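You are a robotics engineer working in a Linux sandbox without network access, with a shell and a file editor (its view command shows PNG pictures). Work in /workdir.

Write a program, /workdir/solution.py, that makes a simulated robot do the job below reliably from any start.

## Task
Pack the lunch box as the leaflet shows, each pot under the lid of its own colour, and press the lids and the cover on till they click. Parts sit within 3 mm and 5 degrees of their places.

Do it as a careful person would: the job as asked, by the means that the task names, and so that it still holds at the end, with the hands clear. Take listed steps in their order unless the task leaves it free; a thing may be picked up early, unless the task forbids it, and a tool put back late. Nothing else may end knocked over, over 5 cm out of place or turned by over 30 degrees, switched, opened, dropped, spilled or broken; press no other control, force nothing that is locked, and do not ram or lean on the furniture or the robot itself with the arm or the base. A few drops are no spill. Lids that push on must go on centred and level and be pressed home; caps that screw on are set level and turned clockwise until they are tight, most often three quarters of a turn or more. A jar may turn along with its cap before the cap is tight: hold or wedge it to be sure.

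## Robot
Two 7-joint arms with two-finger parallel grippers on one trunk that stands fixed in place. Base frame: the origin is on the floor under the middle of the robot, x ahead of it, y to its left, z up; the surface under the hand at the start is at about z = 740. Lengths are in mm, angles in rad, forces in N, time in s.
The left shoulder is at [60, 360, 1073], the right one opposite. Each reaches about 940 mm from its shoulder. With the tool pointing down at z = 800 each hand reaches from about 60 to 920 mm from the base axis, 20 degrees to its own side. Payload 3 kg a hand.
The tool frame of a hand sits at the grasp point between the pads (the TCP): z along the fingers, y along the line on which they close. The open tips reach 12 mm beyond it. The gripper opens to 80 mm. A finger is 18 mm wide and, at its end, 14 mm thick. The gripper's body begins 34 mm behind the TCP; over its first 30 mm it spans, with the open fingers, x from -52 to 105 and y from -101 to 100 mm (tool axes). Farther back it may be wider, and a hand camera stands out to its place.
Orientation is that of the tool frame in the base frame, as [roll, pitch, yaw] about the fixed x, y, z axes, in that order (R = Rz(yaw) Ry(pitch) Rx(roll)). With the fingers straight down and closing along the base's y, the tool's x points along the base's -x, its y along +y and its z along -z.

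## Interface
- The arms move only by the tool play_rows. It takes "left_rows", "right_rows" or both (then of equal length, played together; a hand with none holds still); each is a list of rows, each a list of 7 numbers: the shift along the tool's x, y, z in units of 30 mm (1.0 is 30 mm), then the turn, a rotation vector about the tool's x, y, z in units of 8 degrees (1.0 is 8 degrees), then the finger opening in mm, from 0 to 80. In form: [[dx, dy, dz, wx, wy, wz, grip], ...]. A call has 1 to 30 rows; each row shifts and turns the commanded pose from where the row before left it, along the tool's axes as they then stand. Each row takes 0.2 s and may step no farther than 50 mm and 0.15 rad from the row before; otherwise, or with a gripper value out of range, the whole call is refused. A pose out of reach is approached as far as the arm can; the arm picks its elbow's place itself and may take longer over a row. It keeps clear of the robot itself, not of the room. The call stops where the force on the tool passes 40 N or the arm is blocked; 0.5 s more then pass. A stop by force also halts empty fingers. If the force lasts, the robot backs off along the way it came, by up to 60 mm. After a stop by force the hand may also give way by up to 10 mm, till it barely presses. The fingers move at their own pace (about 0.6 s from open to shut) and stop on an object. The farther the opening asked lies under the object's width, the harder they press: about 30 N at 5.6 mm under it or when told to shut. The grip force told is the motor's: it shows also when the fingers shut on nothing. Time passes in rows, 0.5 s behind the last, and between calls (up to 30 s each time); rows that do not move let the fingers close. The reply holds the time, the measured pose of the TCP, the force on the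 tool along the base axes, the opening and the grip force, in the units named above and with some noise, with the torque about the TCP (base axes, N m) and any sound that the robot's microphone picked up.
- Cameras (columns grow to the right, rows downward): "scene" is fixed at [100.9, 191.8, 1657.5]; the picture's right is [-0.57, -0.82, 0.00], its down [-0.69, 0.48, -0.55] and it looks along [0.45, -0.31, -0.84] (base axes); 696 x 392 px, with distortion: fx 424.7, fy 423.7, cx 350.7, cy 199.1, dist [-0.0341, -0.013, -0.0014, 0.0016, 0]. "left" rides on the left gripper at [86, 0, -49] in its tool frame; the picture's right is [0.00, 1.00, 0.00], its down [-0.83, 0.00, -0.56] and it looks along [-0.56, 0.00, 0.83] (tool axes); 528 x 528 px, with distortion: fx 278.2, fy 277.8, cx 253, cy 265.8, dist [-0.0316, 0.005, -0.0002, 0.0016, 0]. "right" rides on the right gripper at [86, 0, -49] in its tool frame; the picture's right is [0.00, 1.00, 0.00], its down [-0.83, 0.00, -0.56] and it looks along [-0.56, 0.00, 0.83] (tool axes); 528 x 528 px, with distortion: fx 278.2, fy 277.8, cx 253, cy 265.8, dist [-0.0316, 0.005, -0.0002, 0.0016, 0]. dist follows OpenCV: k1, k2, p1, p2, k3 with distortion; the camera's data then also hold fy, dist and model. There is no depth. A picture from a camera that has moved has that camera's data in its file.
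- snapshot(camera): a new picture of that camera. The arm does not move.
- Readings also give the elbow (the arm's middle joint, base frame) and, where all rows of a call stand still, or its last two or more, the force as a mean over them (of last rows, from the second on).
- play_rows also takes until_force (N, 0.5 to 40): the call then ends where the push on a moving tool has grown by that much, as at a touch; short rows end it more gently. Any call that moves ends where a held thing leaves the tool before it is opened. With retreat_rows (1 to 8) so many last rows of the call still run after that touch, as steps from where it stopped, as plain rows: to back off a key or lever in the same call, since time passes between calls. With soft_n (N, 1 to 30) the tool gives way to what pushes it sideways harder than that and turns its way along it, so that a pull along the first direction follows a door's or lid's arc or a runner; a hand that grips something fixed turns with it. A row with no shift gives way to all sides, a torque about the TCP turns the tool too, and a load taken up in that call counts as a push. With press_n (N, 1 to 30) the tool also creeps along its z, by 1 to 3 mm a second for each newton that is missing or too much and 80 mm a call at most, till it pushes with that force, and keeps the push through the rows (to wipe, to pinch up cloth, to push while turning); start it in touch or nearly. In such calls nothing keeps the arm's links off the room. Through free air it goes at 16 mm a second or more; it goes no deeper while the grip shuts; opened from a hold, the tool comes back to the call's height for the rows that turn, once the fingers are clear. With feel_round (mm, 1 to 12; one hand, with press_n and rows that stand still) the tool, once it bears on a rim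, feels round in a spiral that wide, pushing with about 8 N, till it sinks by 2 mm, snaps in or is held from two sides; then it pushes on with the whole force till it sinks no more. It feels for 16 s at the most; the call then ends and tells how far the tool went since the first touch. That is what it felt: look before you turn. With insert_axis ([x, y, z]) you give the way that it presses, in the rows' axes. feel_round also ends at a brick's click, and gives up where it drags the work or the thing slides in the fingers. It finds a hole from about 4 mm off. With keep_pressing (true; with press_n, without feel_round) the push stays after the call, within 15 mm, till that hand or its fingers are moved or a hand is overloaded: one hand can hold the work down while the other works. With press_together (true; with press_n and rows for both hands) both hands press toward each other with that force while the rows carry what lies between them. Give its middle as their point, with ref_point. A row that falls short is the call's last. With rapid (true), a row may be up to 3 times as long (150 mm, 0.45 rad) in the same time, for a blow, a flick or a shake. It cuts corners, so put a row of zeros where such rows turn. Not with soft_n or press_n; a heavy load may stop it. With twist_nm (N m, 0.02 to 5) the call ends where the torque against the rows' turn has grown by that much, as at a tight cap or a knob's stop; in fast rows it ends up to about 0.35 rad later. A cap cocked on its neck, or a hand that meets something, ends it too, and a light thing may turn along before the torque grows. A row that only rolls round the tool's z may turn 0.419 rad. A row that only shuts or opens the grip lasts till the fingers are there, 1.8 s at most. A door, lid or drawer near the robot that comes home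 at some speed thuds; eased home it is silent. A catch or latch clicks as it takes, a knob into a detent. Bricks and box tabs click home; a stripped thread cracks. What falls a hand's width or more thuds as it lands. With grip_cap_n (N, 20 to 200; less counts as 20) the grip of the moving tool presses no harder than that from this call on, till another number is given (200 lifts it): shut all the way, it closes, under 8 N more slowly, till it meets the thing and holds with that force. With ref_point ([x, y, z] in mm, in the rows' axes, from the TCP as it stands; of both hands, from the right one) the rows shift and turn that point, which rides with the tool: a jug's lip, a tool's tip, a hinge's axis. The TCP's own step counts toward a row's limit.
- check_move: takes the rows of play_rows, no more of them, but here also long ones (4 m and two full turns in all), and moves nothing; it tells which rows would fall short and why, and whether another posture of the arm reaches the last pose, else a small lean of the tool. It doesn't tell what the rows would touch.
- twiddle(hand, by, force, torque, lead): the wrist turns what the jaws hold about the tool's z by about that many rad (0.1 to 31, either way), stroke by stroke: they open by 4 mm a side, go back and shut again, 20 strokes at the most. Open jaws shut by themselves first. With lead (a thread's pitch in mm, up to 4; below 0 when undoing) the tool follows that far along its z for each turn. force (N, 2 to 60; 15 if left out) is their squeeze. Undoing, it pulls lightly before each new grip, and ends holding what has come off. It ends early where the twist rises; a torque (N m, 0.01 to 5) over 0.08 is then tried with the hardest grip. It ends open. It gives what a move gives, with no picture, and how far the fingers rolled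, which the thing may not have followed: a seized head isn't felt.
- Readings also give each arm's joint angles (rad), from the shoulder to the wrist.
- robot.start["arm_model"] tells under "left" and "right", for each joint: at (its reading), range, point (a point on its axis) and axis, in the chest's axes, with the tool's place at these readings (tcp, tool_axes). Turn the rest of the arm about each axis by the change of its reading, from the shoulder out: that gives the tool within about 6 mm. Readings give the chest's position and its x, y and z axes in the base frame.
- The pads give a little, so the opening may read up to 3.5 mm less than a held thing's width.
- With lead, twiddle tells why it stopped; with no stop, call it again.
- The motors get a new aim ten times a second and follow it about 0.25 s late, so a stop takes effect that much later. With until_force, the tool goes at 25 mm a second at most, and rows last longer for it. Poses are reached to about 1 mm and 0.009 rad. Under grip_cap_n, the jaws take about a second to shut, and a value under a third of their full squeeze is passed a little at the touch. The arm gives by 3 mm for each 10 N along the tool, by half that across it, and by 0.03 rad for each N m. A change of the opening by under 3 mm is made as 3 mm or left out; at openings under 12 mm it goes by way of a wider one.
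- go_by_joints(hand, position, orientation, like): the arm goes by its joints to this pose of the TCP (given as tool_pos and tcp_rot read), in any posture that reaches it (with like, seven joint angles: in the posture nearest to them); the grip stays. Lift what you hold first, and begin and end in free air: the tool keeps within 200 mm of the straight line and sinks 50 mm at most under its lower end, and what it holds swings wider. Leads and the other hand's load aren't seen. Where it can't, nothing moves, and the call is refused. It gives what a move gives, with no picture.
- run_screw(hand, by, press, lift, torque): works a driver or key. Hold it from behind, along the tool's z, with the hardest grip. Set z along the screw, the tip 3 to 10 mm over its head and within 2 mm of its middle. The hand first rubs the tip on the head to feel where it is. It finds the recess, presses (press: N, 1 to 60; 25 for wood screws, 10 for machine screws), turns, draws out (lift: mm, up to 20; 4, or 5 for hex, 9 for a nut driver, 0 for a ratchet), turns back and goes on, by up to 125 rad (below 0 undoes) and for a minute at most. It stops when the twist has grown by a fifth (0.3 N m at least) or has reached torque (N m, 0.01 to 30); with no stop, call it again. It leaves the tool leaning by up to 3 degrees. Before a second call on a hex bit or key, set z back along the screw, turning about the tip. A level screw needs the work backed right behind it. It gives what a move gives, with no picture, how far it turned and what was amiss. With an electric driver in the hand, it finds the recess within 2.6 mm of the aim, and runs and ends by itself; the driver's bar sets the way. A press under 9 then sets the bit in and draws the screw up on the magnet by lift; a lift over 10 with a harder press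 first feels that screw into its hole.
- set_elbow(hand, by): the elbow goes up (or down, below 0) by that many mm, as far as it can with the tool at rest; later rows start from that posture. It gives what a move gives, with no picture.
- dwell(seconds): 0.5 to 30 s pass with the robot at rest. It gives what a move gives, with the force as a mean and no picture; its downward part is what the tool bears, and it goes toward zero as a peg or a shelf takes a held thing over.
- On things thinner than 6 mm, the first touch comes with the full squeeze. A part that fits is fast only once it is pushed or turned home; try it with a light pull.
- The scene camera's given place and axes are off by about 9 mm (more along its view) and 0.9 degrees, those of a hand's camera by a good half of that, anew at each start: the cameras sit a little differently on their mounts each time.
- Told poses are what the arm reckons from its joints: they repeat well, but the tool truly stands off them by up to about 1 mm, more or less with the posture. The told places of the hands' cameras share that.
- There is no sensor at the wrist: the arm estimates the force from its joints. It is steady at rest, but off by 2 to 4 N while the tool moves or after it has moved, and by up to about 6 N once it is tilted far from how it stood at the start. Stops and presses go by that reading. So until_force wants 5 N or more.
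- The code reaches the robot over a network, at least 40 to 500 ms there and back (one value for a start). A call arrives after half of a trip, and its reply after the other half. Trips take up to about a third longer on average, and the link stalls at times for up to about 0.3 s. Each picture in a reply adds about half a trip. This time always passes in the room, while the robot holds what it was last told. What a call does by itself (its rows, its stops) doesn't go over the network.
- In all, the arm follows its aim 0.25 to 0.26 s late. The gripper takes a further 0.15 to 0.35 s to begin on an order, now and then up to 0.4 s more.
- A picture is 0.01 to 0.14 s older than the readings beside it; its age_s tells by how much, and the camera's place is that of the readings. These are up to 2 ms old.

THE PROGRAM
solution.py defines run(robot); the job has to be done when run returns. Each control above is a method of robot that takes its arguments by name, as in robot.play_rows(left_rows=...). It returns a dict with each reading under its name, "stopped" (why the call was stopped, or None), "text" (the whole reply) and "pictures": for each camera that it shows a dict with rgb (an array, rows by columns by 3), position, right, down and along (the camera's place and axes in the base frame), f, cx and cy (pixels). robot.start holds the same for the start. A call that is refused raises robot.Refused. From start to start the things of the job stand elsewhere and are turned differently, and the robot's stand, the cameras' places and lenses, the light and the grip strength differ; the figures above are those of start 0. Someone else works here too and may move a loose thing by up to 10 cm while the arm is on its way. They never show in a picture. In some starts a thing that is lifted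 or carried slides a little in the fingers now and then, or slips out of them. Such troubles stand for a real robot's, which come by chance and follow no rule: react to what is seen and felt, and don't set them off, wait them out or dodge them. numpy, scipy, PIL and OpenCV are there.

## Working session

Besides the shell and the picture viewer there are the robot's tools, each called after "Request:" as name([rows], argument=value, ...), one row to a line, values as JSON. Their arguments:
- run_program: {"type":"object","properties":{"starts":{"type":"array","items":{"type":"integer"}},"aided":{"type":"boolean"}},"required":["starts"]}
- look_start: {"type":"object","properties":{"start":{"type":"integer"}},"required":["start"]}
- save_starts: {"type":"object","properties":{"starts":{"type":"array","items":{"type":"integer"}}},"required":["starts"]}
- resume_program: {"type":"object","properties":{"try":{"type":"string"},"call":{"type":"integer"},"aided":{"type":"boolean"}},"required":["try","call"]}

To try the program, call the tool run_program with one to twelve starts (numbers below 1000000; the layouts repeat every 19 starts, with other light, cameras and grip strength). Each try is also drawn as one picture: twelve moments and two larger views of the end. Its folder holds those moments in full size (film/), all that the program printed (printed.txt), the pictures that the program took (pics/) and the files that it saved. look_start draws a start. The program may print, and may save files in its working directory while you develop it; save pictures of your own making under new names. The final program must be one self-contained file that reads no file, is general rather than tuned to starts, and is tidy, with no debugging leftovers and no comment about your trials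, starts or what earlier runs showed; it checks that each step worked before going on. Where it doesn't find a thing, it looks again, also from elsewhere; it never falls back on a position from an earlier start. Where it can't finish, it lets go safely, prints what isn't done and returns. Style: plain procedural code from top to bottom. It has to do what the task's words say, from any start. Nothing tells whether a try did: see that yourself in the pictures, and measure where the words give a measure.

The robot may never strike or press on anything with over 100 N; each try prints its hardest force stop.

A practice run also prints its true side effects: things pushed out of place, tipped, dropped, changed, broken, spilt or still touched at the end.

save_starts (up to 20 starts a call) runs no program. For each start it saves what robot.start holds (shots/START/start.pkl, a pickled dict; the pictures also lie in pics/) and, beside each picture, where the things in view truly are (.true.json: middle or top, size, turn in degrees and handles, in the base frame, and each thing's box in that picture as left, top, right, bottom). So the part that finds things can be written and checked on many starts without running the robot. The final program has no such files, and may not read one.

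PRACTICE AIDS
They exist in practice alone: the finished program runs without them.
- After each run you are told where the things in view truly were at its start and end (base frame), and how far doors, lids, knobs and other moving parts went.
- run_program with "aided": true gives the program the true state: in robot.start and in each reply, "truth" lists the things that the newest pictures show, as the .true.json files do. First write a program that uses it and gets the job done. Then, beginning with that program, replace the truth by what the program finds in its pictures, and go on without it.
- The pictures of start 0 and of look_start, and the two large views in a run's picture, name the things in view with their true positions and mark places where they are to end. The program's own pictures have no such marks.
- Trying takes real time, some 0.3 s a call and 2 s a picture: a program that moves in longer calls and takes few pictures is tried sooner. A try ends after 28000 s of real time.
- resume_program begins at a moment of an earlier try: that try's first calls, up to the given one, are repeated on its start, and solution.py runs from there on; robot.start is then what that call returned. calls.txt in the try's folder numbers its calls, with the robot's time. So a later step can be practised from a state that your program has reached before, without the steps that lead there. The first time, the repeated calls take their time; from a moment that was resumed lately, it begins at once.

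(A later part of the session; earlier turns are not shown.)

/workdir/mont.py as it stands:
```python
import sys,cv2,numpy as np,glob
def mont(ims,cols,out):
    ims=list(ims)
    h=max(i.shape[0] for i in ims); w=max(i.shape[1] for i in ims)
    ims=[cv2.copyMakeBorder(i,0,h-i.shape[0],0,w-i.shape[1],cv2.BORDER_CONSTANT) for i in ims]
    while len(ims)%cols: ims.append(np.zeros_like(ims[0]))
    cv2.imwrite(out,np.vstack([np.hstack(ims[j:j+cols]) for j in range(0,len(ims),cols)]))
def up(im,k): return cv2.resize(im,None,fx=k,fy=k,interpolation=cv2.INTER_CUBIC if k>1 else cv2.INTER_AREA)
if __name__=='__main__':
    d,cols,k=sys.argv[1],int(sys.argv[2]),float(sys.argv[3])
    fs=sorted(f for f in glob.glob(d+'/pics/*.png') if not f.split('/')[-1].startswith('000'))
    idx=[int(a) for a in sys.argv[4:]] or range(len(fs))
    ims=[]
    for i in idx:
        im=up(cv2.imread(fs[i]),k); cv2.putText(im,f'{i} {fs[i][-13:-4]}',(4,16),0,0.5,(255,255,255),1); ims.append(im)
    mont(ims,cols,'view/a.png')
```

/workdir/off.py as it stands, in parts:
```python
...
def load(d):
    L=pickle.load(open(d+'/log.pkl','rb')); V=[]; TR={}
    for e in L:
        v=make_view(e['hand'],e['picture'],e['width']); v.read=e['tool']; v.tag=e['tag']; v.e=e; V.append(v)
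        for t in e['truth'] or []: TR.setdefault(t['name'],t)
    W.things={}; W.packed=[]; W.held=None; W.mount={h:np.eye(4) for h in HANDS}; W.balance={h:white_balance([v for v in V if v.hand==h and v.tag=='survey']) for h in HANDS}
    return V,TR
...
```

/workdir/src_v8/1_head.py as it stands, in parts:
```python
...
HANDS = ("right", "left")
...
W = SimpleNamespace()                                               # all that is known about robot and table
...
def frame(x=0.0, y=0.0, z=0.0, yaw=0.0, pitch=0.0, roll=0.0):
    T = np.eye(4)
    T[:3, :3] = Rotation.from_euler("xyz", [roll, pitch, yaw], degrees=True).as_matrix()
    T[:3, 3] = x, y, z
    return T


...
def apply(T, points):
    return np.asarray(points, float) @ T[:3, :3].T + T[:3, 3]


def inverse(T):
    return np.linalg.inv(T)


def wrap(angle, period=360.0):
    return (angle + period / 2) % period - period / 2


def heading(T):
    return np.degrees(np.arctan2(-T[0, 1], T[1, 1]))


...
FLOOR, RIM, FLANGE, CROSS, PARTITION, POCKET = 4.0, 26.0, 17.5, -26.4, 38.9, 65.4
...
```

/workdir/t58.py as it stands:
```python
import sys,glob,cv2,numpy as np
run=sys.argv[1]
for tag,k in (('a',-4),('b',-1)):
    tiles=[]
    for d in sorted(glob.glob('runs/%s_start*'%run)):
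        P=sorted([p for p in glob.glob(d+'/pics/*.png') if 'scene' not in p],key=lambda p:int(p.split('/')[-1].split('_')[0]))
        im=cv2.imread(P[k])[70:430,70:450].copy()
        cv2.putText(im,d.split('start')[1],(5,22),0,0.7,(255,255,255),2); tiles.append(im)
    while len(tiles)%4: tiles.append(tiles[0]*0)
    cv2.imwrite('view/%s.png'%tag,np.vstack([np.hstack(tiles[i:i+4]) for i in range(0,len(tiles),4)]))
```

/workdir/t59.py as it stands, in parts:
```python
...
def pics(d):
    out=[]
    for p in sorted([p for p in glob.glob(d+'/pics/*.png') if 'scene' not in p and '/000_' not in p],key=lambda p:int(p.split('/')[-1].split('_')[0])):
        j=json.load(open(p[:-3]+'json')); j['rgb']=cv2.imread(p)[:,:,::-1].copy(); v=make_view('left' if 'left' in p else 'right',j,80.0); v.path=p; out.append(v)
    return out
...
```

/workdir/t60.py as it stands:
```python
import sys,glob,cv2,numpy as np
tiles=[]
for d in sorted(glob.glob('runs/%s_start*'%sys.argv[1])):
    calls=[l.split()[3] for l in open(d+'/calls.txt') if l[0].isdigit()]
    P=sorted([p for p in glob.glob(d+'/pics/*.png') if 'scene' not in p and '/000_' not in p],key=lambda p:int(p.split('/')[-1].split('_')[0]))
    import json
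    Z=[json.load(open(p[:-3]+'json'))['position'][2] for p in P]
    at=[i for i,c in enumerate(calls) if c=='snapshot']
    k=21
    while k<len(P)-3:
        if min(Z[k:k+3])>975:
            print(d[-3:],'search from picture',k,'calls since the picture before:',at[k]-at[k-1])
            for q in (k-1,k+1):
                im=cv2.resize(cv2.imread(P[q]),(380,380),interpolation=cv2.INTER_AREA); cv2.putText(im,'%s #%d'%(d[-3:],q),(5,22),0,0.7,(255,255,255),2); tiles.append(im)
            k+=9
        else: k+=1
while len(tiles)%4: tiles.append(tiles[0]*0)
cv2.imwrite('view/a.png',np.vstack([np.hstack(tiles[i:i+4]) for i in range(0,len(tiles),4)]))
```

Request:
run_program(starts=[182,183,184,185,186,187,188,189,190,191,192,193], aided=false)

```text
start 182: the program ran to its end; ended at 847 s after 493 calls; force stops 0; side effects: none; picture: runs/038_start182/film.png
truly, at the start (base frame, mm): lunch box middle [630.0, -80.0, 753.0], turned -90.0 degrees; white divider middle [495.0, -285.0, 760.0], turned -104.0 degrees; orange divider middle [535.0, -295.0, 760.0], turned -104.0 degrees; red pot middle [371.0, -142.0, 761.0], turned 49.0 degrees; yellow pot middle [459.0, -21.0, 761.0], turned -13.0 degrees; green pot middle [465.0, -107.0, 761.0], turned -142.0 degrees; blue pot middle [633.0, 80.0, 761.0], turned 127.0 degrees; ice pack middle [613.0, -273.0, 757.0], turned 9.0 degrees; picnic spoon middle [526.0, -414.0, 746.0], turned 104.0 degrees; red lid middle [798.0, 230.0, 746.0], turned -142.0 degrees; yellow lid middle [589.0, 200.0, 746.0], turned -25.0 degrees; green lid middle [757.0, -68.0, 746.0], turned 43.0 degrees; blue lid middle [350.0, 179.0, 746.0], turned 55.0 degrees; lunch box cover middle [732.0, -308.0, 768.0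], turned -90.0 degrees; grinding cone middle [530.0, 335.0, 753.0], turned -90.0 degrees; dome nut middle [592.0, 335.0, 751.0], turned -90.0 degrees
truly, at the end (base frame, mm): lunch box middle [632.0, -80.0, 753.0], turned -90.0 degrees; white divider middle [632.0, -54.0, 760.0], turned -90.0 degrees; orange divider middle [632.0, -54.0, 760.0], turned 180.0 degrees; red pot middle [662.0, -20.0, 765.0], turned 19.0 degrees; yellow pot middle [662.0, -88.0, 765.0], turned -51.0 degrees; green pot middle [600.0, -21.0, 765.0], turned -179.0 degrees; blue pot middle [600.0, -87.0, 765.0], turned 89.0 degrees; ice pack middle [632.0, -145.0, 761.0], turned -90.0 degrees; picnic spoon middle [632.0, -146.0, 779.0], turned -91.0 degrees; red lid middle [662.0, -20.0, 783.0], turned 98.0 degrees; yellow lid middle [662.0, -88.0, 783.0], turned 12.0 degrees; green lid middle [600.0, -21.0, 783.0], turned 79.0 degrees; blue lid middle [600.0, -87.0, 783.0], turned -53.0 degrees; lunch box cover middle [632.0, -80.0, 787.0], turned -90.0 degrees; napkin middle [423.0, -599.0, 759.0], its own corners [[512.0, -559.0, 741.0], [508.0, -657.0, 744.0], [405.0, -692.0, 741.0], [366.0, -488.0, 743.0]], 25% lying open; thumb nut middle [530.0, 460.0, 746.0], turned -90.0 degrees

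start 183: the program ran to its end; ended at 872 s after 463 calls; force stops 0; side effects: none; picture: runs/038_start183/film.png
truly, at the start (base frame, mm): lunch box middle [614.0, -50.0, 753.0], turned -83.0 degrees; white divider middle [505.0, -277.0, 760.0], turned -90.0 degrees; orange divider middle [547.0, -277.0, 760.0], turned -90.0 degrees; red pot middle [446.0, 9.0, 761.0], turned -24.0 degrees; yellow pot middle [394.0, 94.0, 761.0], turned 56.0 degrees; green pot middle [453.0, -144.0, 761.0], turned -7.0 degrees; blue pot middle [555.0, 147.0, 761.0], turned 97.0 degrees; ice pack middle [623.0, -302.0, 757.0], turned -1.0 degrees; picnic spoon middle [589.0, -435.0, 746.0], turned 18.0 degrees; red lid middle [894.0, 192.0, 746.0], turned 5.0 degrees; yellow lid middle [756.0, -3.0, 746.0], turned 135.0 degrees; green lid middle [679.0, 135.0, 746.0], turned 6.0 degrees; blue lid middle [765.0, 121.0, 746.0], turned 100.0 degrees; lunch box cover middle [734.0, -304.0, 768.0], turned -90.0 degrees; crank grip middle [650.0, 283.0, 758.0], turned -90.0 degrees; slotted block middle [526.0, -277.0, 746.0], turned -90.0 degrees
truly, at the end (base frame, mm): lunch box middle [615.0, -50.0, 753.0], turned -83.0 degrees; white divider middle [612.0, -24.0, 760.0], turned -83.0 degrees; orange divider middle [612.0, -24.0, 760.0], turned -173.0 degrees; yellow pot middle [646.0, -54.0, 765.0], turned 4.0 degrees; green pot middle [576.0, 5.0, 765.0], turned -23.0 degrees; blue pot middle [585.0, -59.0, 765.0], turned 60.0 degrees; ice pack middle [623.0, -115.0, 761.0], turned -83.0 degrees; picnic spoon middle [623.0, -114.0, 779.0], turned -83.0 degrees; red lid middle [639.0, 13.0, 783.0], turned 12.0 degrees; yellow lid middle [646.0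, -54.0, 783.0], turned 164.0 degrees; green lid middle [576.0, 5.0, 783.0], turned -49.0 degrees; blue lid middle [585.0, -59.0, 783.0], turned 19.0 degrees; lunch box cover middle [615.0, -50.0, 787.0], turned -83.0 degrees; napkin middle [423.0, -599.0, 759.0], its own corners [[512.0, -559.0, 741.0], [508.0, -657.0, 744.0], [405.0, -692.0, 741.0], [366.0, -488.0, 743.0]], 25% lying open; mill case middle [690.0, 585.0, 825.0], turned -90.0 degrees; red slat middle [360.0, -920.0, 746.0], turned -92.0 degrees

start 184: the program ran to its end; ended at 881 s after 477 calls; force stops 0; side effects: none; picture: runs/038_start184/film.png
truly, at the start (base frame, mm): lunch box middle [684.0, -193.0, 753.0], turned 5.0 degrees; white divider middle [544.0, -405.0, 760.0], turned -75.0 degrees; orange divider middle [584.0, -395.0, 760.0], turned -75.0 degrees; red pot middle [817.0, 55.0, 761.0], turned -71.0 degrees; yellow pot middle [435.0, -16.0, 761.0], turned 95.0 degrees; green pot middle [474.0, -219.0, 761.0], turned 112.0 degrees; blue pot middle [482.0, -119.0, 761.0], turned 121.0 degrees; ice pack middle [388.0, -221.0, 757.0], turned 167.0 degrees; picnic spoon middle [556.0, -525.0, 746.0], turned -74.0 degrees; red lid middle [692.0, 110.0, 746.0], turned -66.0 degrees; yellow lid middle [800.0, -58.0, 746.0], turned 1.0 degrees; green lid middle [501.0, 128.0, 746.0], turned -27.0 degrees; blue lid middle [600.0, 4.0, 746.0], turned 166.0 degrees; lunch box cover middle [757.0, -391.0, 768.0], turned -94.0 degrees; crank grip middle [700.0, 183.0, 758.0], turned -90.0 degrees; dome nut middle [642.0, 235.0, 751.0], turned -90.0 degrees
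truly, at the end (base frame, mm): lunch box middle [686.0, -193.0, 753.0], turned 5.0 degrees; white divider middle [659.0, -196.0, 760.0], turned -175.0 degrees; orange divider middle [659.0, -196.0, 760.0], turned -85.0 degrees; red pot middle [624.0, -168.0, 765.0], turned -139.0 degrees; yellow pot middle [689.0, -162.0, 765.0], turned 60.0 degrees; green pot middle [629.0, -230.0, 765.0], turned 152.0 degrees; blue pot middle [694.0, -224.0, 765.0], turned 89.0 degrees; ice pack middle [749.0, -188.0, 761.0], turned -175.0 degrees; picnic spoon middle [751.0, -188.0, 779.0], turned 5.0 degrees; red lid middle [624.0, -168.0, 783.0], turned -141.0 degrees; yellow lid middle [689.0, -162.0, 783.0], turned 38.0 degrees; green lid middle [629.0, -230.0, 783.0], turned -66.0 degrees; blue lid middle [694.0, -224.0, 783.0], turned 131.0 degrees; lunch box cover middle [686.0, -193.0, 787.0], turned -175.0 degrees; napkin middle [473.0, -699.0, 759.0], its own corners [[562.0, -659.0, 741.0], [558.0, -757.0, 744.0], [455.0, -792.0, 741.0], [416.0, -588.0, 743.0]], 25% lying open; slotted block middle [564.0, -400.0, 746.0], turned -75.0 degrees

start 185: the program ran to its end; ended at 833 s after 479 calls; force stops 0; side effects: none; picture: runs/038_start185/film.png
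truly, at the start (base frame, mm): lunch box middle [612.0, -124.0, 753.0], turned 18.0 degrees; white divider middle [560.0, -357.0, 760.0], turned -80.0 degrees; orange divider middle [601.0, -349.0, 760.0], turned -80.0 degrees; red pot middle [719.0, 69.0, 761.0], turned -94.0 degrees; yellow pot middle [634.0, 115.0, 761.0], turned -41.0 degrees; green pot middle [522.0, 16.0, 761.0], turned -169.0 degrees; blue pot middle [640.0, 203.0, 761.0], turned -52.0 degrees; ice pack middle [723.0, -303.0, 757.0], turned -1.0 degrees; picnic spoon middle [691.0, -429.0, 746.0], turned -12.0 degrees; red lid middle [803.0, 125.0, 746.0], turned 176.0 degrees; yellow lid middle [844.0, -56.0, 746.0], turned -123.0 degrees; green lid middle [839.0, 28.0, 746.0], turned 179.0 degrees; blue lid middle [794.0, -155.0, 746.0], turned -36.0 degrees; lunch box cover middle [832.0, -358.0, 768.0], turned -90.0 degrees; slotted block middle [580.0, -353.0, 746.0], turned -80.0 degrees; grinding cone middle [630.0, 285.0, 753.0], turned -90.0 degrees
truly, at the end (base frame, mm): lunch box middle [613.0, -124.0, 753.0], turned 18.0 degrees; orange divider middle [588.0, -133.0, 760.0], turned -72.0 degrees; green pot middle [565.0, -172.0, 765.0], turned 178.0 degrees; blue pot middle [628.0, -152.0, 765.0], turned -103.0 degrees; ice pack middle [675.0, -105.0, 761.0], turned 18.0 degrees; picnic spoon middle [675.0, -105.0, 779.0], turned 18.0 degrees; green lid middle [565.0, -172.0, 783.0], turned 97.0 degrees; blue lid middle [628.0, -152.0, 783.0], turned -31.0 degrees; lunch box cover middle [613.0, -124.0, 787.0], turned -162.0 degrees; napkin middle [523.0, -649.0, 759.0], its own corners [[612.0, -609.0, 741.0], [608.0, -707.0, 744.0], [505.0, -742.0, 741.0], [466.0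, -538.0, 743.0]], 25% lying open; slotted block middle [581.0, -353.0, 746.0], turned -79.0 degrees

start 186: the program ran to its end; ended at 918 s after 549 calls; force stops 0; side effects: none; picture: runs/038_start186/film.png
truly, at the start (base frame, mm): lunch box middle [630.0, -230.0, 753.0], turned -90.0 degrees; white divider middle [462.0, -412.0, 760.0], turned -112.0 degrees; orange divider middle [501.0, -428.0, 760.0], turned -112.0 degrees; red pot middle [661.0, 21.0, 761.0], turned 78.0 degrees; yellow pot middle [330.0, -68.0, 761.0], turned -107.0 degrees; green pot middle [761.0, 34.0, 761.0], turned -53.0 degrees; blue pot middle [492.0, -242.0, 761.0], turned -165.0 degrees; ice pack middle [622.0, -466.0, 757.0], turned -2.0 degrees; picnic spoon middle [535.0, -593.0, 746.0], turned -178.0 degrees; red lid middle [465.0, 52.0, 746.0], turned -49.0 degrees; yellow lid middle [749.0, -291.0, 746.0], turned -72.0 degrees; green lid middle [772.0, -187.0, 746.0], turned 61.0 degrees; blue lid middle [572.0, 53.0, 746.0], turned -55.0 degrees; lunch box cover middle [736.0, -451.0, 768.0], turned -86.0 degrees; crank grip middle [650.0, 133.0, 758.0], turned -90.0 degrees; grinding ring middle [670.0, 210.0, 754.0], turned -90.0 degrees
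truly, at the end (base frame, mm): lunch box middle [631.0, -229.0, 753.0], turned -90.0 degrees; white divider middle [631.0, -203.0, 760.0], turned -90.0 degrees; orange divider middle [631.0, -203.0, 760.0], turned -180.0 degrees; red pot middle [662.0, -170.0, 765.0], turned 42.0 degrees; yellow pot middle [662.0, -236.0, 765.0], turned -148.0 degrees; green pot middle [600.0, -170.0, 765.0], turned -116.0 degrees; blue pot middle [600.0, -237.0, 765.0], turned -179.0 degrees; ice pack middle [632.0, -296.0, 761.0], turned -90.0 degrees; picnic spoon middle [632.0, -294.0, 779.0], turned -90.0 degrees; red lid middle [662.0, -170.0, 783.0], turned -87.0 degrees; yellow lid middle [662.0, -236.0, 783.0], turned 9.0 degrees; green lid middle [600.0, -170.0, 783.0], turned 101.0 degrees; blue lid middle [600.0, -237.0, 783.0], turned -99.0 degrees; lunch box cover middle [631.0, -229.0, 787.0], turned -90.0 degrees; napkin middle [423.0, -749.0, 759.0], its own corners [[512.0, -709.0, 741.0], [508.0, -807.0, 744.0], [405.0, -842.0, 741.0], [366.0, -638.0, 743.0]], 25% lying open; slotted block middle [481.0, -420.0, 746.0], turned -112.0 degrees

start 187: the program ran to its end; ended at 808 s after 478 calls; force stops 0; side effects: none; picture: runs/038_start187/film.png
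truly, at the start (base frame, mm): lunch box middle [630.0, -230.0, 753.0], turned -90.0 degrees; white divider middle [487.0, -438.0, 760.0], turned -86.0 degrees; orange divider middle [529.0, -435.0, 760.0], turned -86.0 degrees; red pot middle [372.0, -148.0, 761.0], turned 153.0 degrees; yellow pot middle [640.0, -47.0, 761.0], turned 26.0 degrees; green pot middle [465.0, -277.0, 761.0], turned -11.0 degrees; blue pot middle [480.0, -167.0, 761.0], turned 46.0 degrees; ice pack middle [612.0, -454.0, 757.0], turned 7.0 degrees; picnic spoon middle [395.0, -576.0, 746.0], turned -70.0 degrees; red lid middle [699.0, 60.0, 746.0], turned -33.0 degrees; yellow lid middle [750.0, -267.0, 746.0], turned -163.0 degrees; green lid middle [533.0, 9.0, 746.0], turned -167.0 degrees; blue lid middle [812.0, 46.0, 746.0], turned -57.0 degrees; lunch box cover middle [732.0, -458.0, 768.0], turned -90.0 degrees; slotted block middle [508.0, -437.0, 746.0], turned -86.0 degrees; grinding cone middle [530.0, 185.0, 753.0], turned -90.0 degrees
truly, at the end (base frame, mm): lunch box middle [631.0, -230.0, 753.0], turned -90.0 degrees; white divider middle [631.0, -203.0, 760.0], turned -90.0 degrees; orange divider middle [631.0, -203.0, 760.0], turned -180.0 degrees; red pot middle [661.0, -171.0, 765.0], turned 124.0 degrees; yellow pot middle [662.0, -237.0, 765.0], turned 2.0 degrees; green pot middle [599.0, -171.0, 765.0], turned -11.0 degrees; blue pot middle [600.0, -237.0, 765.0], turned 18.0 degrees; ice pack middle [631.0, -295.0, 761.0], turned -90.0 degrees; picnic spoon middle [630.0, -295.0, 779.0], turned -90.0 degrees; red lid middle [661.0, -171.0, 783.0], turned -63.0 degrees; yellow lid middle [662.0, -237.0, 783.0], turned -129.0 degrees; green lid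 middle [599.0, -171.0, 783.0], turned 148.0 degrees; blue lid middle [600.0, -237.0, 783.0], turned -147.0 degrees; lunch box cover middle [631.0, -230.0, 787.0], turned -90.0 degrees; napkin middle [423.0, -749.0, 759.0], its own corners [[512.0, -709.0, 741.0], [508.0, -807.0, 744.0], [405.0, -842.0, 741.0], [366.0, -638.0, 743.0]], 25% lying open; slotted block middle [508.0, -437.0, 746.0], turned -86.0 degrees

start 188: the program ran to its end; ended at 729 s after 448 calls; force stops 0; side effects: none; picture: runs/038_start188/film.png
truly, at the start (base frame, mm): lunch box middle [686.0, -180.0, 753.0], turned -76.0 degrees; white divider middle [477.0, -362.0, 760.0], turned -87.0 degrees; orange divider middle [519.0, -359.0, 760.0], turned -87.0 degrees; red pot middle [428.0, -117.0, 761.0], turned -77.0 degrees; yellow pot middle [517.0, -123.0, 761.0], turned 179.0 degrees; green pot middle [532.0, 94.0, 761.0], turned -95.0 degrees; blue pot middle [459.0, 10.0, 761.0], turned 124.0 degrees; ice pack middle [604.0, -375.0, 757.0], turned -2.0 degrees; picnic spoon middle [495.0, -490.0, 746.0], turned 79.0 degrees; red lid middle [573.0, 2.0, 746.0], turned 13.0 degrees; yellow lid middle [733.0, -12.0, 746.0], turned -81.0 degrees; green lid middle [489.0, -230.0, 746.0], turned -139.0 degrees; blue lid middle [656.0, 94.0, 746.0], turned 62.0 degrees; lunch box cover middle [737.0, -409.0, 768.0], turned -84.0 degrees; grinding cone middle [530.0, 235.0, 753.0], turned -90.0 degrees; crank grip middle [650.0, 183.0, 758.0], turned -90.0 degrees
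truly, at the end (base frame, mm): lunch box middle [688.0, -180.0, 753.0], turned -76.0 degrees; white divider middle [681.0, -153.0, 760.0], turned -76.0 degrees; orange divider middle [681.0, -154.0, 760.0], turned -166.0 degrees; red pot middle [704.0, -114.0, 765.0], turned -63.0 degrees; yellow pot middle [719.0, -178.0, 765.0], turned 169.0 degrees; green pot middle [643.0, -130.0, 765.0], turned -125.0 degrees; blue pot middle [658.0, -194.0, 765.0], turned 92.0 degrees; ice pack middle [703.0, -243.0, 761.0], turned -76.0 degrees; picnic spoon middle [704.0, -242.0, 779.0], turned -76.0 degrees; red lid middle [704.0, -114.0, 783.0], turned -3.0 degrees; yellow lid middle [719.0, -178.0, 783.0], turned -98.0 degrees; green lid middle [643.0, -130.0, 783.0], turned -139.0 degrees; blue lid middle [658.0, -194.0, 783.0], turned 32.0 degrees; lunch box cover middle [688.0, -180.0, 787.0], turned -76.0 degrees; napkin middle [423.0, -699.0, 759.0], its own corners [[512.0, -659.0, 741.0], [508.0, -757.0, 744.0], [405.0, -792.0, 741.0], [366.0, -588.0, 743.0]], 25% lying open; thumb nut middle [530.0, 360.0, 746.0], turned -90.0 degrees

start 189: the program ran to its end; ended at 799 s after 456 calls; force stops 0; side effects: none; picture: runs/038_start189/film.png
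truly, at the start (base frame, mm): lunch box middle [661.0, -173.0, 753.0], turned -84.0 degrees; white divider middle [552.0, -366.0, 760.0], turned -96.0 degrees; orange divider middle [594.0, -371.0, 760.0], turned -96.0 degrees; red pot middle [615.0, -21.0, 761.0], turned 148.0 degrees; yellow pot middle [450.0, 48.0, 761.0], turned 17.0 degrees; green pot middle [798.0, 91.0, 761.0], turned 173.0 degrees; blue pot middle [465.0, -73.0, 761.0], turned 38.0 degrees; ice pack middle [480.0, -206.0, 757.0], turned 14.0 degrees; picnic spoon middle [446.0, -446.0, 746.0], turned 82.0 degrees; red lid middle [719.0, 5.0, 746.0], turned 12.0 degrees; yellow lid middle [790.0, -230.0, 746.0], turned -69.0 degrees; green lid middle [899.0, 140.0, 746.0], turned 58.0 degrees; blue lid middle [544.0, 160.0, 746.0], turned -47.0 degrees; lunch box cover middle [740.0, -409.0, 768.0], turned -104.0 degrees; slotted block middle [573.0, -369.0, 746.0], turned -96.0 degrees; grinding cone middle [580.0, 235.0, 753.0], turned -90.0 degrees
truly, at the end (base frame, mm): lunch box middle [662.0, -173.0, 753.0], turned -85.0 degrees; white divider middle [660.0, -147.0, 760.0], turned -85.0 degrees; orange divider middle [660.0, -146.0, 760.0], turned -174.0 degrees; yellow pot middle [693.0, -176.0, 765.0], turned -24.0 degrees; blue pot middle [631.0, -182.0, 765.0], turned 6.0 degrees; ice pack middle [668.0, -237.0, 761.0], turned -84.0 degrees; picnic spoon middle [669.0, -237.0, 779.0], turned -85.0 degrees; red lid middle [686.0, -111.0, 783.0], turned -18.0 degrees; yellow lid middle [693.0, -176.0, 783.0], turned -37.0 degrees; green lid middle [625.0, -117.0, 783.0], turned 136.0 degrees; blue lid middle [631.0, -182.0, 783.0], turned -85.0 degrees; lunch box cover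 middle [662.0, -173.0, 787.0], turned -85.0 degrees; napkin middle [473.0, -699.0, 759.0], its own corners [[562.0, -659.0, 741.0], [558.0, -757.0, 744.0], [455.0, -792.0, 741.0], [416.0, -588.0, 743.0]], 25% lying open; thumb nut middle [580.0, 360.0, 746.0], turned -90.0 degrees; slotted block middle [573.0, -369.0, 746.0], turned -96.0 degrees; bearing bush middle [637.0, 360.0, 749.0], turned -90.0 degrees

start 190: the program ran to its end; ended at 882 s after 544 calls; force stops 0; side effects: none; picture: runs/038_start190/film.png
truly, at the start (base frame, mm): lunch box middle [697.0, -232.0, 753.0], turned 141.0 degrees; white divider middle [535.0, -443.0, 760.0], turned -88.0 degrees; orange divider middle [577.0, -441.0, 760.0], turned -88.0 degrees; red pot middle [384.0, -26.0, 761.0], turned 131.0 degrees; yellow pot middle [732.0, 50.0, 761.0], turned -23.0 degrees; green pot middle [359.0, -182.0, 761.0], turned 39.0 degrees; blue pot middle [525.0, -192.0, 761.0], turned 1.0 degrees; ice pack middle [426.0, -282.0, 757.0], turned 63.0 degrees; picnic spoon middle [589.0, -551.0, 746.0], turned -93.0 degrees; red lid middle [553.0, 69.0, 746.0], turned -36.0 degrees; yellow lid middle [526.0, -83.0, 746.0], turned -23.0 degrees; green lid middle [672.0, -72.0, 746.0], turned -96.0 degrees; blue lid middle [818.0, 42.0, 746.0], turned -61.0 degrees; lunch box cover middle [730.0, -470.0, 768.0], turned -89.0 degrees; grinding cone middle [530.0, 185.0, 753.0], turned -90.0 degrees; crank grip middle [650.0, 133.0, 758.0], turned -90.0 degrees
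truly, at the end (base frame, mm): lunch box middle [698.0, -232.0, 753.0], turned 141.0 degrees; white divider middle [719.0, -249.0, 760.0], turned -39.0 degrees; orange divider middle [719.0, -249.0, 760.0], turned -129.0 degrees; red pot middle [724.0, -294.0, 765.0], turned 143.0 degrees; yellow pot middle [673.0, -252.0, 765.0], turned -11.0 degrees; ice pack middle [645.0, -190.0, 761.0], turned 141.0 degrees; picnic spoon middle [647.0, -191.0, 779.0], turned 141.0 degrees; red lid middle [724.0, -294.0, 783.0], turned -117.0 degrees; yellow lid middle [673.0, -252.0, 783.0], turned 3.0 degrees; green lid middle [763.0, -245.0, 783.0], turned -162.0 degrees; blue lid middle [713.0, -204.0, 783.0], turned -102.0 degrees; lunch box cover middle [698.0, -232.0, 787.0], turned -39.0 degrees; napkin middle [423.0, -749.0, 759.0], its own corners [[512.0, -709.0, 741.0], [508.0, -807.0, 744.0], [405.0, -842.0, 741.0], [366.0, -638.0, 743.0]], 25% lying open; slotted block middle [556.0, -442.0, 746.0], turned -88.0 degrees; thumb nut middle [530.0, 310.0, 746.0], turned -90.0 degrees; mill case middle [690.0, 435.0, 825.0], turned -90.0 degrees

start 191: the program ran to its end; ended at 838 s after 469 calls; force stops 0; side effects: none; picture: runs/038_start191/film.png
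truly, at the start (base frame, mm): lunch box middle [691.0, -109.0, 753.0], turned 164.0 degrees; white divider middle [477.0, -349.0, 760.0], turned -101.0 degrees; orange divider middle [518.0, -357.0, 760.0], turned -101.0 degrees; red pot middle [391.0, -181.0, 761.0], turned 17.0 degrees; yellow pot middle [693.0, 48.0, 761.0], turned 165.0 degrees; green pot middle [494.0, -135.0, 761.0], turned -71.0 degrees; blue pot middle [581.0, 192.0, 761.0], turned -176.0 degrees; ice pack middle [623.0, -339.0, 757.0], turned -3.0 degrees; picnic spoon middle [579.0, -492.0, 746.0], turned -1.0 degrees; red lid middle [351.0, 174.0, 746.0], turned -11.0 degrees; yellow lid middle [735.0, 160.0, 746.0], turned -123.0 degrees; green lid middle [364.0, -96.0, 746.0], turned -96.0 degrees; blue lid middle [895.0, 144.0, 746.0], turned 101.0 degrees; lunch box cover middle [746.0, -317.0, 768.0], turned -93.0 degrees; pillar middle [659.0, 400.0, 781.0], turned -90.0 degrees; crank grip middle [650.0, 233.0, 758.0], turned -90.0 degrees
truly, at the end (base frame, mm): lunch box middle [693.0, -109.0, 753.0], turned 165.0 degrees; orange divider middle [719.0, -116.0, 760.0], turned -105.0 degrees; red pot middle [741.0, -154.0, 765.0], turned -33.0 degrees; yellow pot middle [678.0, -138.0, 765.0], turned 119.0 degrees; ice pack middle [630.0, -92.0, 761.0], turned -15.0 degrees; red lid middle [741.0, -154.0, 783.0], turned -87.0 degrees; yellow lid middle [678.0, -138.0, 783.0], turned 157.0 degrees; green lid middle [758.0, -95.0, 783.0], turned -148.0 degrees; blue lid middle [695.0, -78.0, 783.0], turned -16.0 degrees; lunch box cover middle [693.0, -109.0, 787.0], turned 165.0 degrees; napkin middle [423.0, -649.0, 759.0], its own corners [[512.0, -609.0, 741.0], [508.0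, -707.0, 744.0], [405.0, -742.0, 741.0], [366.0, -538.0, 743.0]], 25% lying open; slotted block middle [497.0, -353.0, 746.0], turned -101.0 degrees

start 192: the program ran to its end; ended at 961 s after 492 calls; force stops 0; side effects: none; picture: runs/038_start192/film.png
truly, at the start (base frame, mm): lunch box middle [680.0, -80.0, 753.0], turned -90.0 degrees; white divider middle [556.0, -273.0, 760.0], turned -89.0 degrees; orange divider middle [598.0, -273.0, 760.0], turned -89.0 degrees; red pot middle [452.0, 95.0, 761.0], turned -22.0 degrees; yellow pot middle [568.0, -5.0, 761.0], turned -11.0 degrees; green pot middle [552.0, 89.0, 761.0], turned -124.0 degrees; blue pot middle [554.0, 179.0, 761.0], turned -62.0 degrees; ice pack middle [457.0, -171.0, 757.0], turned 121.0 degrees; picnic spoon middle [445.0, -341.0, 746.0], turned 174.0 degrees; red lid middle [803.0, 47.0, 746.0], turned 130.0 degrees; yellow lid middle [805.0, 210.0, 746.0], turned -119.0 degrees; green lid middle [710.0, 133.0, 746.0], turned -37.0 degrees; blue lid middle [808.0, -131.0, 746.0], turned -113.0 degrees; lunch box cover middle [741.0, -359.0, 768.0], turned -63.0 degrees; grinding cone middle [580.0, 335.0, 753.0], turned -90.0 degrees; crank grip middle [700.0, 283.0, 758.0], turned -90.0 degrees
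truly, at the end (base frame, mm): lunch box middle [682.0, -80.0, 753.0], turned -90.0 degrees; white divider middle [682.0, -53.0, 760.0], turned -90.0 degrees; orange divider middle [682.0, -53.0, 760.0], turned 180.0 degrees; red pot middle [711.0, -21.0, 765.0], turned -75.0 degrees; yellow pot middle [712.0, -87.0, 765.0], turned -48.0 degrees; blue pot middle [650.0, -87.0, 765.0], turned -113.0 degrees; ice pack middle [680.0, -145.0, 761.0], turned 90.0 degrees; picnic spoon middle [682.0, -145.0, 779.0], turned -90.0 degrees; red lid middle [711.0, -21.0, 783.0], turned 22.0 degrees; yellow lid middle [712.0, -87.0, 783.0], turned -105.0 degrees; green lid middle [650.0, -20.0, 783.0], turned -21.0 degrees; blue lid middle [650.0, -87.0, 783.0], turned -80.0 degrees; lunch box cover middle [682.0, -80.0, 787.0], turned -90.0 degrees; napkin middle [473.0, -599.0, 759.0], its own corners [[562.0, -559.0, 741.0], [558.0, -657.0, 744.0], [455.0, -692.0, 741.0], [416.0, -488.0, 743.0]], 25% lying open; thumb nut middle [580.0, 460.0, 746.0], turned -90.0 degrees; thumb nut middle [580.0, 402.0, 746.0], turned -90.0 degrees

start 193: the program ran to its end; ended at 1094 s after 551 calls; force stops 0; side effects: none; picture: runs/038_start193/film.png
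truly, at the start (base frame, mm): lunch box middle [557.0, -141.0, 753.0], turned 164.0 degrees; white divider middle [460.0, -342.0, 760.0], turned -89.0 degrees; orange divider middle [502.0, -341.0, 760.0], turned -89.0 degrees; red pot middle [370.0, -95.0, 761.0], turned 22.0 degrees; yellow pot middle [470.0, 190.0, 761.0], turned 7.0 degrees; green pot middle [599.0, 32.0, 761.0], turned 62.0 degrees; blue pot middle [584.0, 190.0, 761.0], turned -27.0 degrees; ice pack middle [732.0, -133.0, 757.0], turned 177.0 degrees; picnic spoon middle [519.0, -474.0, 746.0], turned -115.0 degrees; red lid middle [754.0, 166.0, 746.0], turned -45.0 degrees; yellow lid middle [731.0, 72.0, 746.0], turned -167.0 degrees; green lid middle [449.0, 41.0, 746.0], turned -56.0 degrees; blue lid middle [899.0, 179.0, 746.0], turned 154.0 degrees; lunch box cover middle [741.0, -357.0, 768.0], turned -91.0 degrees; slotted block middle [481.0, -342.0, 746.0], turned -89.0 degrees; grinding cone middle [530.0, 285.0, 753.0], turned -90.0 degrees
truly, at the end (base frame, mm): lunch box middle [558.0, -141.0, 753.0], turned 164.0 degrees; white divider middle [583.0, -148.0, 760.0], turned 164.0 degrees; orange divider middle [583.0, -148.0, 760.0], turned -106.0 degrees; red pot middle [607.0, -187.0, 765.0], turned -41.0 degrees; yellow pot middle [543.0, -169.0, 765.0], turned -54.0 degrees; ice pack middle [495.0, -123.0, 761.0], turned 164.0 degrees; picnic spoon middle [495.0, -123.0, 779.0], turned 164.0 degrees; red lid middle [607.0, -187.0, 783.0], turned -49.0 degrees; yellow lid middle [543.0, -169.0, 783.0], turned -164.0 degrees; green lid middle [623.0, -128.0, 783.0], turned -117.0 degrees; blue lid middle [561.0, -109.0, 783.0], turned 38.0 degrees; lunch box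 cover middle [558.0, -141.0, 787.0], turned 164.0 degrees; napkin middle [423.0, -649.0, 759.0], its own corners [[512.0, -609.0, 741.0], [508.0, -707.0, 744.0], [405.0, -742.0, 741.0], [366.0, -538.0, 743.0]], 25% lying open; bearing bush middle [587.0, 410.0, 749.0], turned -90.0 degrees; slotted block middle [481.0, -342.0, 746.0], turned -89.0 degrees; mill case middle [690.0, 535.0, 825.0], turned -90.0 degrees
```

```bash
cd /workdir && cp solution.py solution_final_v2.py && cat runs/038_*/printed.txt && python3 t59.py 038 && python3 t58.py 038 && cp view/a.png view/c.png && python3 t60.py 038
```

```text
182 True red 0.9 (1.00) yellow 0.8 (1.00) green 0.7 (0.90) blue 0.9 (0.93) ice 0.5/0.3° (0.92) spoon 0.8/-0.5° (1.00)
183 True red 0.6 (0.91) yellow 1.5 (0.96) green 1.3 (0.95) blue 1.3 (0.94) ice 0.5/-0.1° (0.97) spoon 0.2/-0.2° (0.98)
184 True red 0.8 (0.91) yellow 1.2 (1.00) green 1.3 (0.84) blue 1.4 (0.97) ice 1.8/-0.1° (1.00) spoon 1.4/-0.1° (0.99)
185 True red 1.2 (0.86) yellow 1.0 (0.97) green 0.3 (0.89) blue 0.7 (0.98) ice 0.4/-0.2° (0.97) spoon 0.1/0.2° (1.00)
186 True red 0.5 (0.95) yellow 0.5 (1.00) green 0.9 (0.88) blue 1.1 (0.99) ice 1.2/0.0° (0.93) spoon 0.4/-0.0° (0.99)
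187 True red 1.0 (0.83) yellow 1.1 (0.99) green 0.7 (0.81) blue 1.0 (1.00) ice 0.3/-0.1° (0.97) spoon 1.0/-0.4° (0.96)
188 True red 0.2 (0.96) yellow 1.0 (0.93) green 1.2 (0.88) blue 1.3 (0.96) ice 0.6/0.4° (0.88) spoon 0.7/0.5° (0.99)
189 True red 1.1 (0.93) yellow 0.9 (0.98) green 0.9 (0.87) blue 1.0 (0.90) ice 0.8/0.5° (0.97) spoon 1.3/-0.4° (0.98)
190 True red 0.8 (0.90) yellow 0.5 (0.97) green 0.8 (0.85) blue 0.9 (0.94) ice 1.8/-0.1° (0.94) spoon 0.3/-0.4° (1.00)
191 True red 1.3 (0.90) yellow 0.6 (0.98) green 1.1 (0.86) blue 0.8 (0.92) ice 0.2/0.3° (1.00) spoon 0.9/0.5° (1.00)
192 True red 1.3 (1.00) yellow 0.6 (1.00) green 0.9 (0.83) blue 0.6 (1.00) ice 1.0/-0.0° (0.95) spoon 0.4/-0.3° (0.98)
193 True red 1.1 (0.95) yellow 0.4 (0.99) green 1.3 (0.92) blue 1.2 (1.00) ice 0.4/0.1° (0.84) spoon 0.3/-0.4° (1.00)
182 search from picture 50 calls since the picture before: 12
187 search from picture 25 calls since the picture before: 9
```

```bash
cd /workdir && cat > t65.py <<'E'
from off import *
A=[]
for d in sorted(glob.glob('runs/02[2-7]_start*')+glob.glob('runs/03[236]_start*')):
    try: L=pickle.load(open(d+'/log.pkl','rb'))
    except Exception: continue
    rows=[]
    for e in L:
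        TR={t['name']:t for t in e['truth'] or []}
        if 'ice pack' in e['state'].get('packed',[]) and 'ice pack' in TR and 'lunch box' in TR:
            b=TR['lunch box']; yaw=heading(e['state']['things']['box']); B=frame(*b['centre'][:2],0,yaw)
            rows.append([*(apply(inverse(B),TR['ice pack']['centre'])[:2]-(POCKET,0)),wrap(TR['ice pack']['yaw']-yaw,180)])
    if rows:
        A.append(rows[0]+rows[-1]); 
        if np.hypot(*rows[-1][:2])>1.9: print(d,np.round(A[-1],1))
A=np.array(A); print(len(A),A.mean(0),A.std(0),A.min(0),A.max(0),np.percentile(np.hypot(A[:,3],A[:,4]),[50,90,100]),sep='\n')
print([t for t in L[0]['truth'] if t['name'] in('ice pack','lunch box')], TR.get('ice pack'))
E
python3 t65.py
```

```text
runs/022_start65 [ 1.5  1.3 -0.1  1.5  1.3 -0. ]
runs/027_start124 [-0.9  1.4  0.3 -1.9  1.2  0.4]
runs/027_start125 [-0.4  1.   0.  -0.4  2.2  0.1]
runs/027_start127 [ 0.9 -0.1 -0.3  2.   0.9 -0.2]
runs/032_start133 [0.4 2.5 0.3 0.4 2.4 0.2]
runs/036_start161 [ 0.2 -0.4 -0.2  2.1 -1.7 -0.2]
84
[-0.07  0.12 -0.    0.02  0.1  -0.06]
[0.63 0.8  0.39 0.88 0.82 0.37]
[-1.4  -1.66 -1.26 -1.91 -1.68 -1.17]
[1.53 2.51 0.89 2.06 2.44 0.63]
[1.08 1.71 2.65]
[{'name': 'lunch box', 'centre': [686.0, -180.0, 753.0], 'size': [194.0, 133.0, 26.0], 'yaw': -76.0, 'tilt': 0, 'foot_top_z': [740.0, 766.0]}, {'name': 'ice pack', 'centre': [604.0, -375.0, 757.0], 'size': [47.0, 116.0, 34.0], 'yaw': -2.0, 'tilt': 0, 'foot_top_z': [740.0, 774.0]}] {'name': 'ice pack', 'centre': [703.0, -243.0, 761.0], 'size': [47.0, 116.0, 34.0], 'yaw': -76.0, 'tilt': 0, 'foot_top_z': [744.0, 778.0]}
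```

View /workdir/view/c.png

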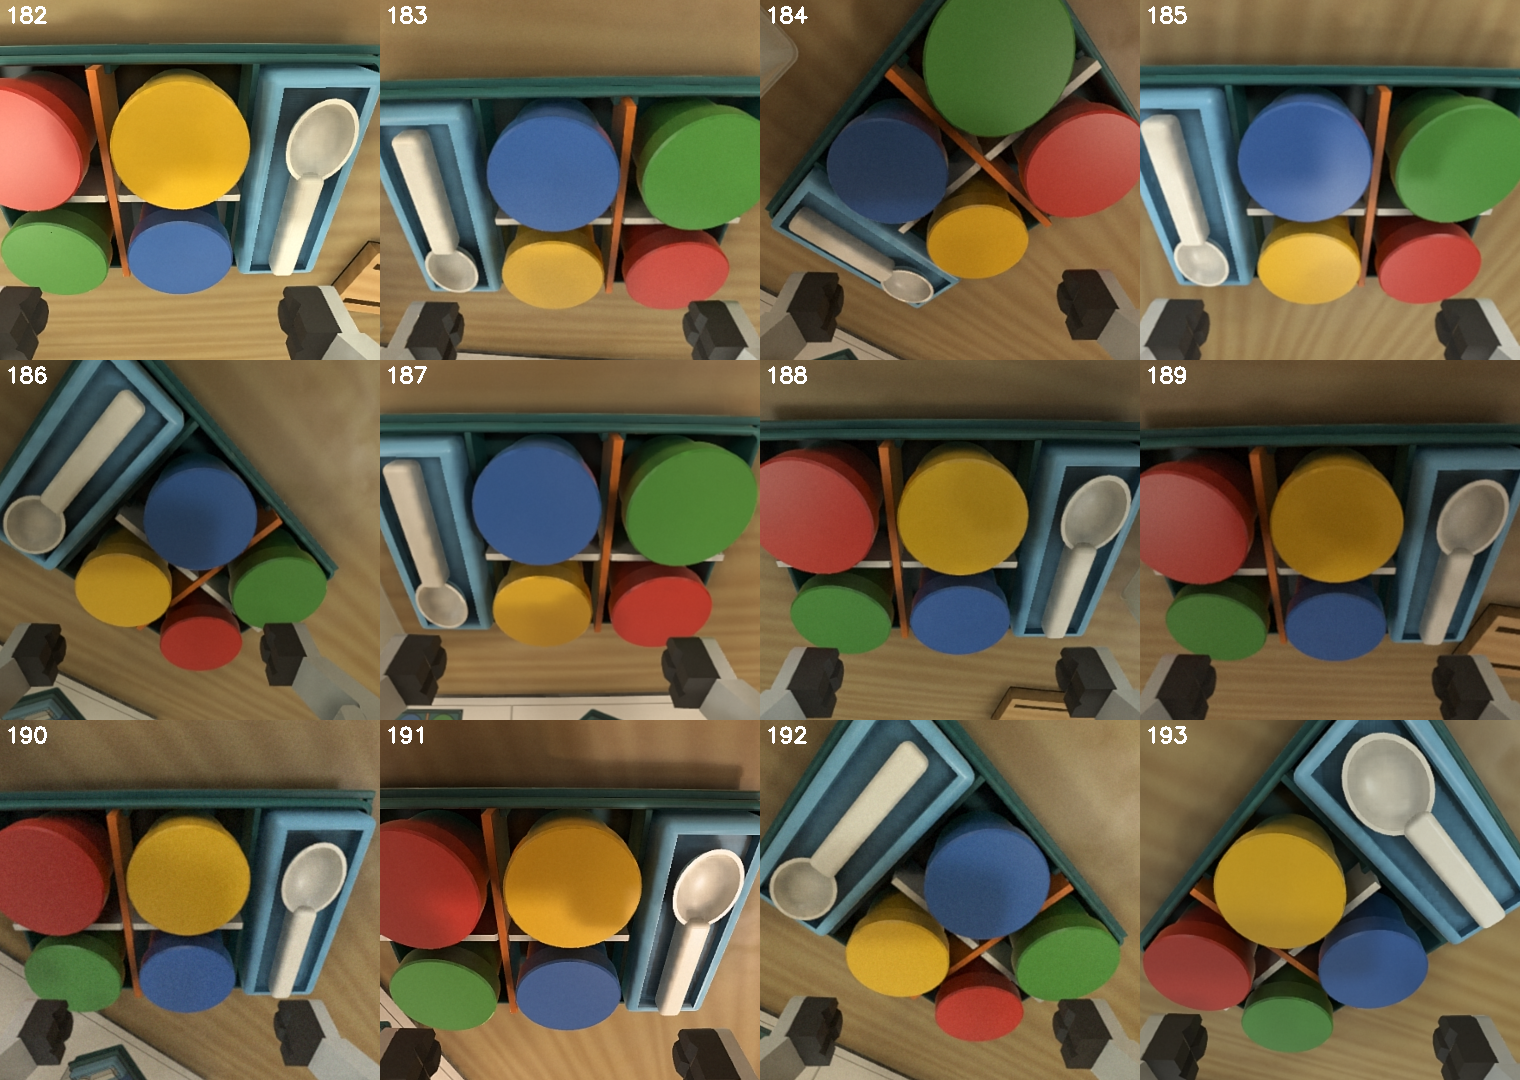

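View /workdir/view/a.png

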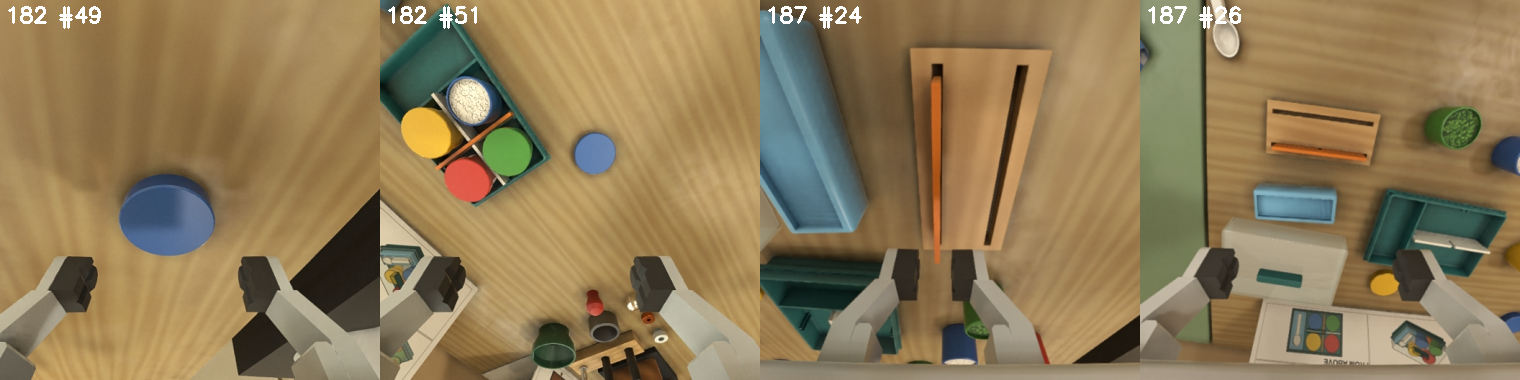

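```bash
cd /workdir && for d in runs/038_*; do echo -n "${d#*start}: "; awk '{printf "%s", ($4=="snapshot"?"P":($4=="go_by_joints"?"J":"."))}' $d/calls.txt | sed 's/\.\.\.\.\.\.\+/_/g; s/\.//g' ; echo; done; ls shots | head -30 | tr '\n' ' '; ls shots/0 shots/0/pics
```

```text
182: JPPPPJPPPPPPPPPPPJPPPPPPJP_P_PP_P_P_PP_P_PP_P_PP_P_PP_P_PJP_P_PP_P_PJP_P_PP_PPPPPPPPPP_P_PP_P_P_PP_P_PPPP_P_PJ
183: JPPPPJPPPPPPPPPPPJPPPPPPJP_P_PP_P_PP_P_PP_P_PP_P_PP_P_PJP_JP_P_PP_P_PJP_P_PP_P_PJP_P_PP_P_PPP_PPP_PP_P_PJ
184: JPPPPJPPPPPPPPPPPJPPPPPPJP_P_P_PP_P_PJP_JP_P_PP_P_PP_P_PP_P_PJP_P_PJP_P_P_PP_P_PP_P_PP_P_PP_P_PPP_PPP_P_PJ
185: JPPPPJPPPPPPPPPPPJPPPPPPJP_P_PP_P_PJP_P_PJP_P_PP_P_PJP_P_PP_P_PJP_P_P_PJP_JP_P_P_PP_P_PP_P_P_PP_P_PPPP_P_PJ
186: JPPPPJPPPPPPPPPPPJPPPPPPJP_P_P_P_P_PP_P_P_PP_P_PP_P_PJP_P_PJP_P_PP_P_PP_PP_P_PP_PP_P_PP_P_PP_P_PP_P_PPP_PPP_P_PJ
187: JPPPPJPPPPPPPPPPPJPPPPPPJP_P_PP_PPPPPPPPPP_P_PP_P_PP_P_PP_P_PP_P_PP_P_PP_P_P_PP_P_PJP_JP_P_PP_P_PP_P_P_PPPP_P_PJ
188: JPPPPJPPPPPPPPPPPJPPPPPPJP_P_PP_P_PP_P_PP_P_PP_P_PP_P_PP_P_PP_PP_P_PP_P_PP_P_PP_PP_P_PP_P_PPPP_P_PJ
189: JPPPPJPPPPPPPPPPPJPPPPPPJP_P_PP_P_PP_P_PP_P_PJP_P_PJP_P_PP_P_PP_PP_P_PP_PJP_JP_P_PP_P_PP_P_PP_P_PPPP_P_PJ
190: JPPPPJPPPPPPPPPPPJPPPPPPJP_P_PP_P_PP_P_PP_P_PP_P_PP_P_PP_P_PP_PP_P_PP_PP_P_PP_PJP_JP_P_PP_PP_P_PP_P_PPP_PPP_PP_P_PJ
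191: JPPPPJPPPPPPPPPPPJPPPPPPJP_P_PP_P_PP_P_PP_P_PP_P_PP_P_PP_P_PJP_JP_P_PP_P_PJP_P_JP_P_PP_P_PP_P_PPPP_P_PJ
192: JPPPPJPPPPPPPPPPPJPPPPPPJP_P_PP_P_PP_P_PP_P_PP_P_PP_P_PJP_JP_P_PJP_P_PP_P_PJP_P_PP_P_PP_P_PPP_PP_PP_PPP_P_PJ
193: JPPPPJPPPPPPPPPPPJPPPPPPJP_P_PP_P_PP_P_PP_P_PP_P_PJP_P_PP_P_PJP_PJP_P_PJP_PP_P_PJP_P_P_JP_P_PP_PP_P_PP_P_PPP_PPP_P_PJ
0 1 10 11 12 13 14 15 16 17 18 2 3 4 5 6 7 8 9 shots/0:
pics
start.pkl

shots/0/pics:
000_left.json
000_left.png
000_left.true.json
000_right.json
000_right.png
000_right.true.json
000_scene.json
000_scene.png
000_scene.true.json
```

```bash
cd /workdir && cat > t66.py <<'E'
from t59 import *
W.mount={h:np.eye(4) for h in HANDS}; tiles={}
for d in sorted(glob.glob('runs/03[78]_start*')):
    k=int(d[-3:])%19
    if k in tiles: continue
    V=pics(d)[:9]; v=V[7]; w=V[6]
    t=np.hstack([x.rgb[130:480,:,::-1] for x in (w,v)])[::-1,::-1].copy()
    t=cv2.resize(t,None,fx=0.5,fy=0.5,interpolation=cv2.INTER_AREA); cv2.putText(t,str(k),(4,20),0,0.7,(0,0,255),2); tiles[k]=t
T=[tiles[k] for k in sorted(tiles)]; print(len(T))
while len(T)%3: T.append(T[0]*0)
cv2.imwrite('view/a.png',np.vstack([np.hstack(T[i:i+3]) for i in range(0,len(T),3)]))
E
python3 t66.py
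```

```text
19
```

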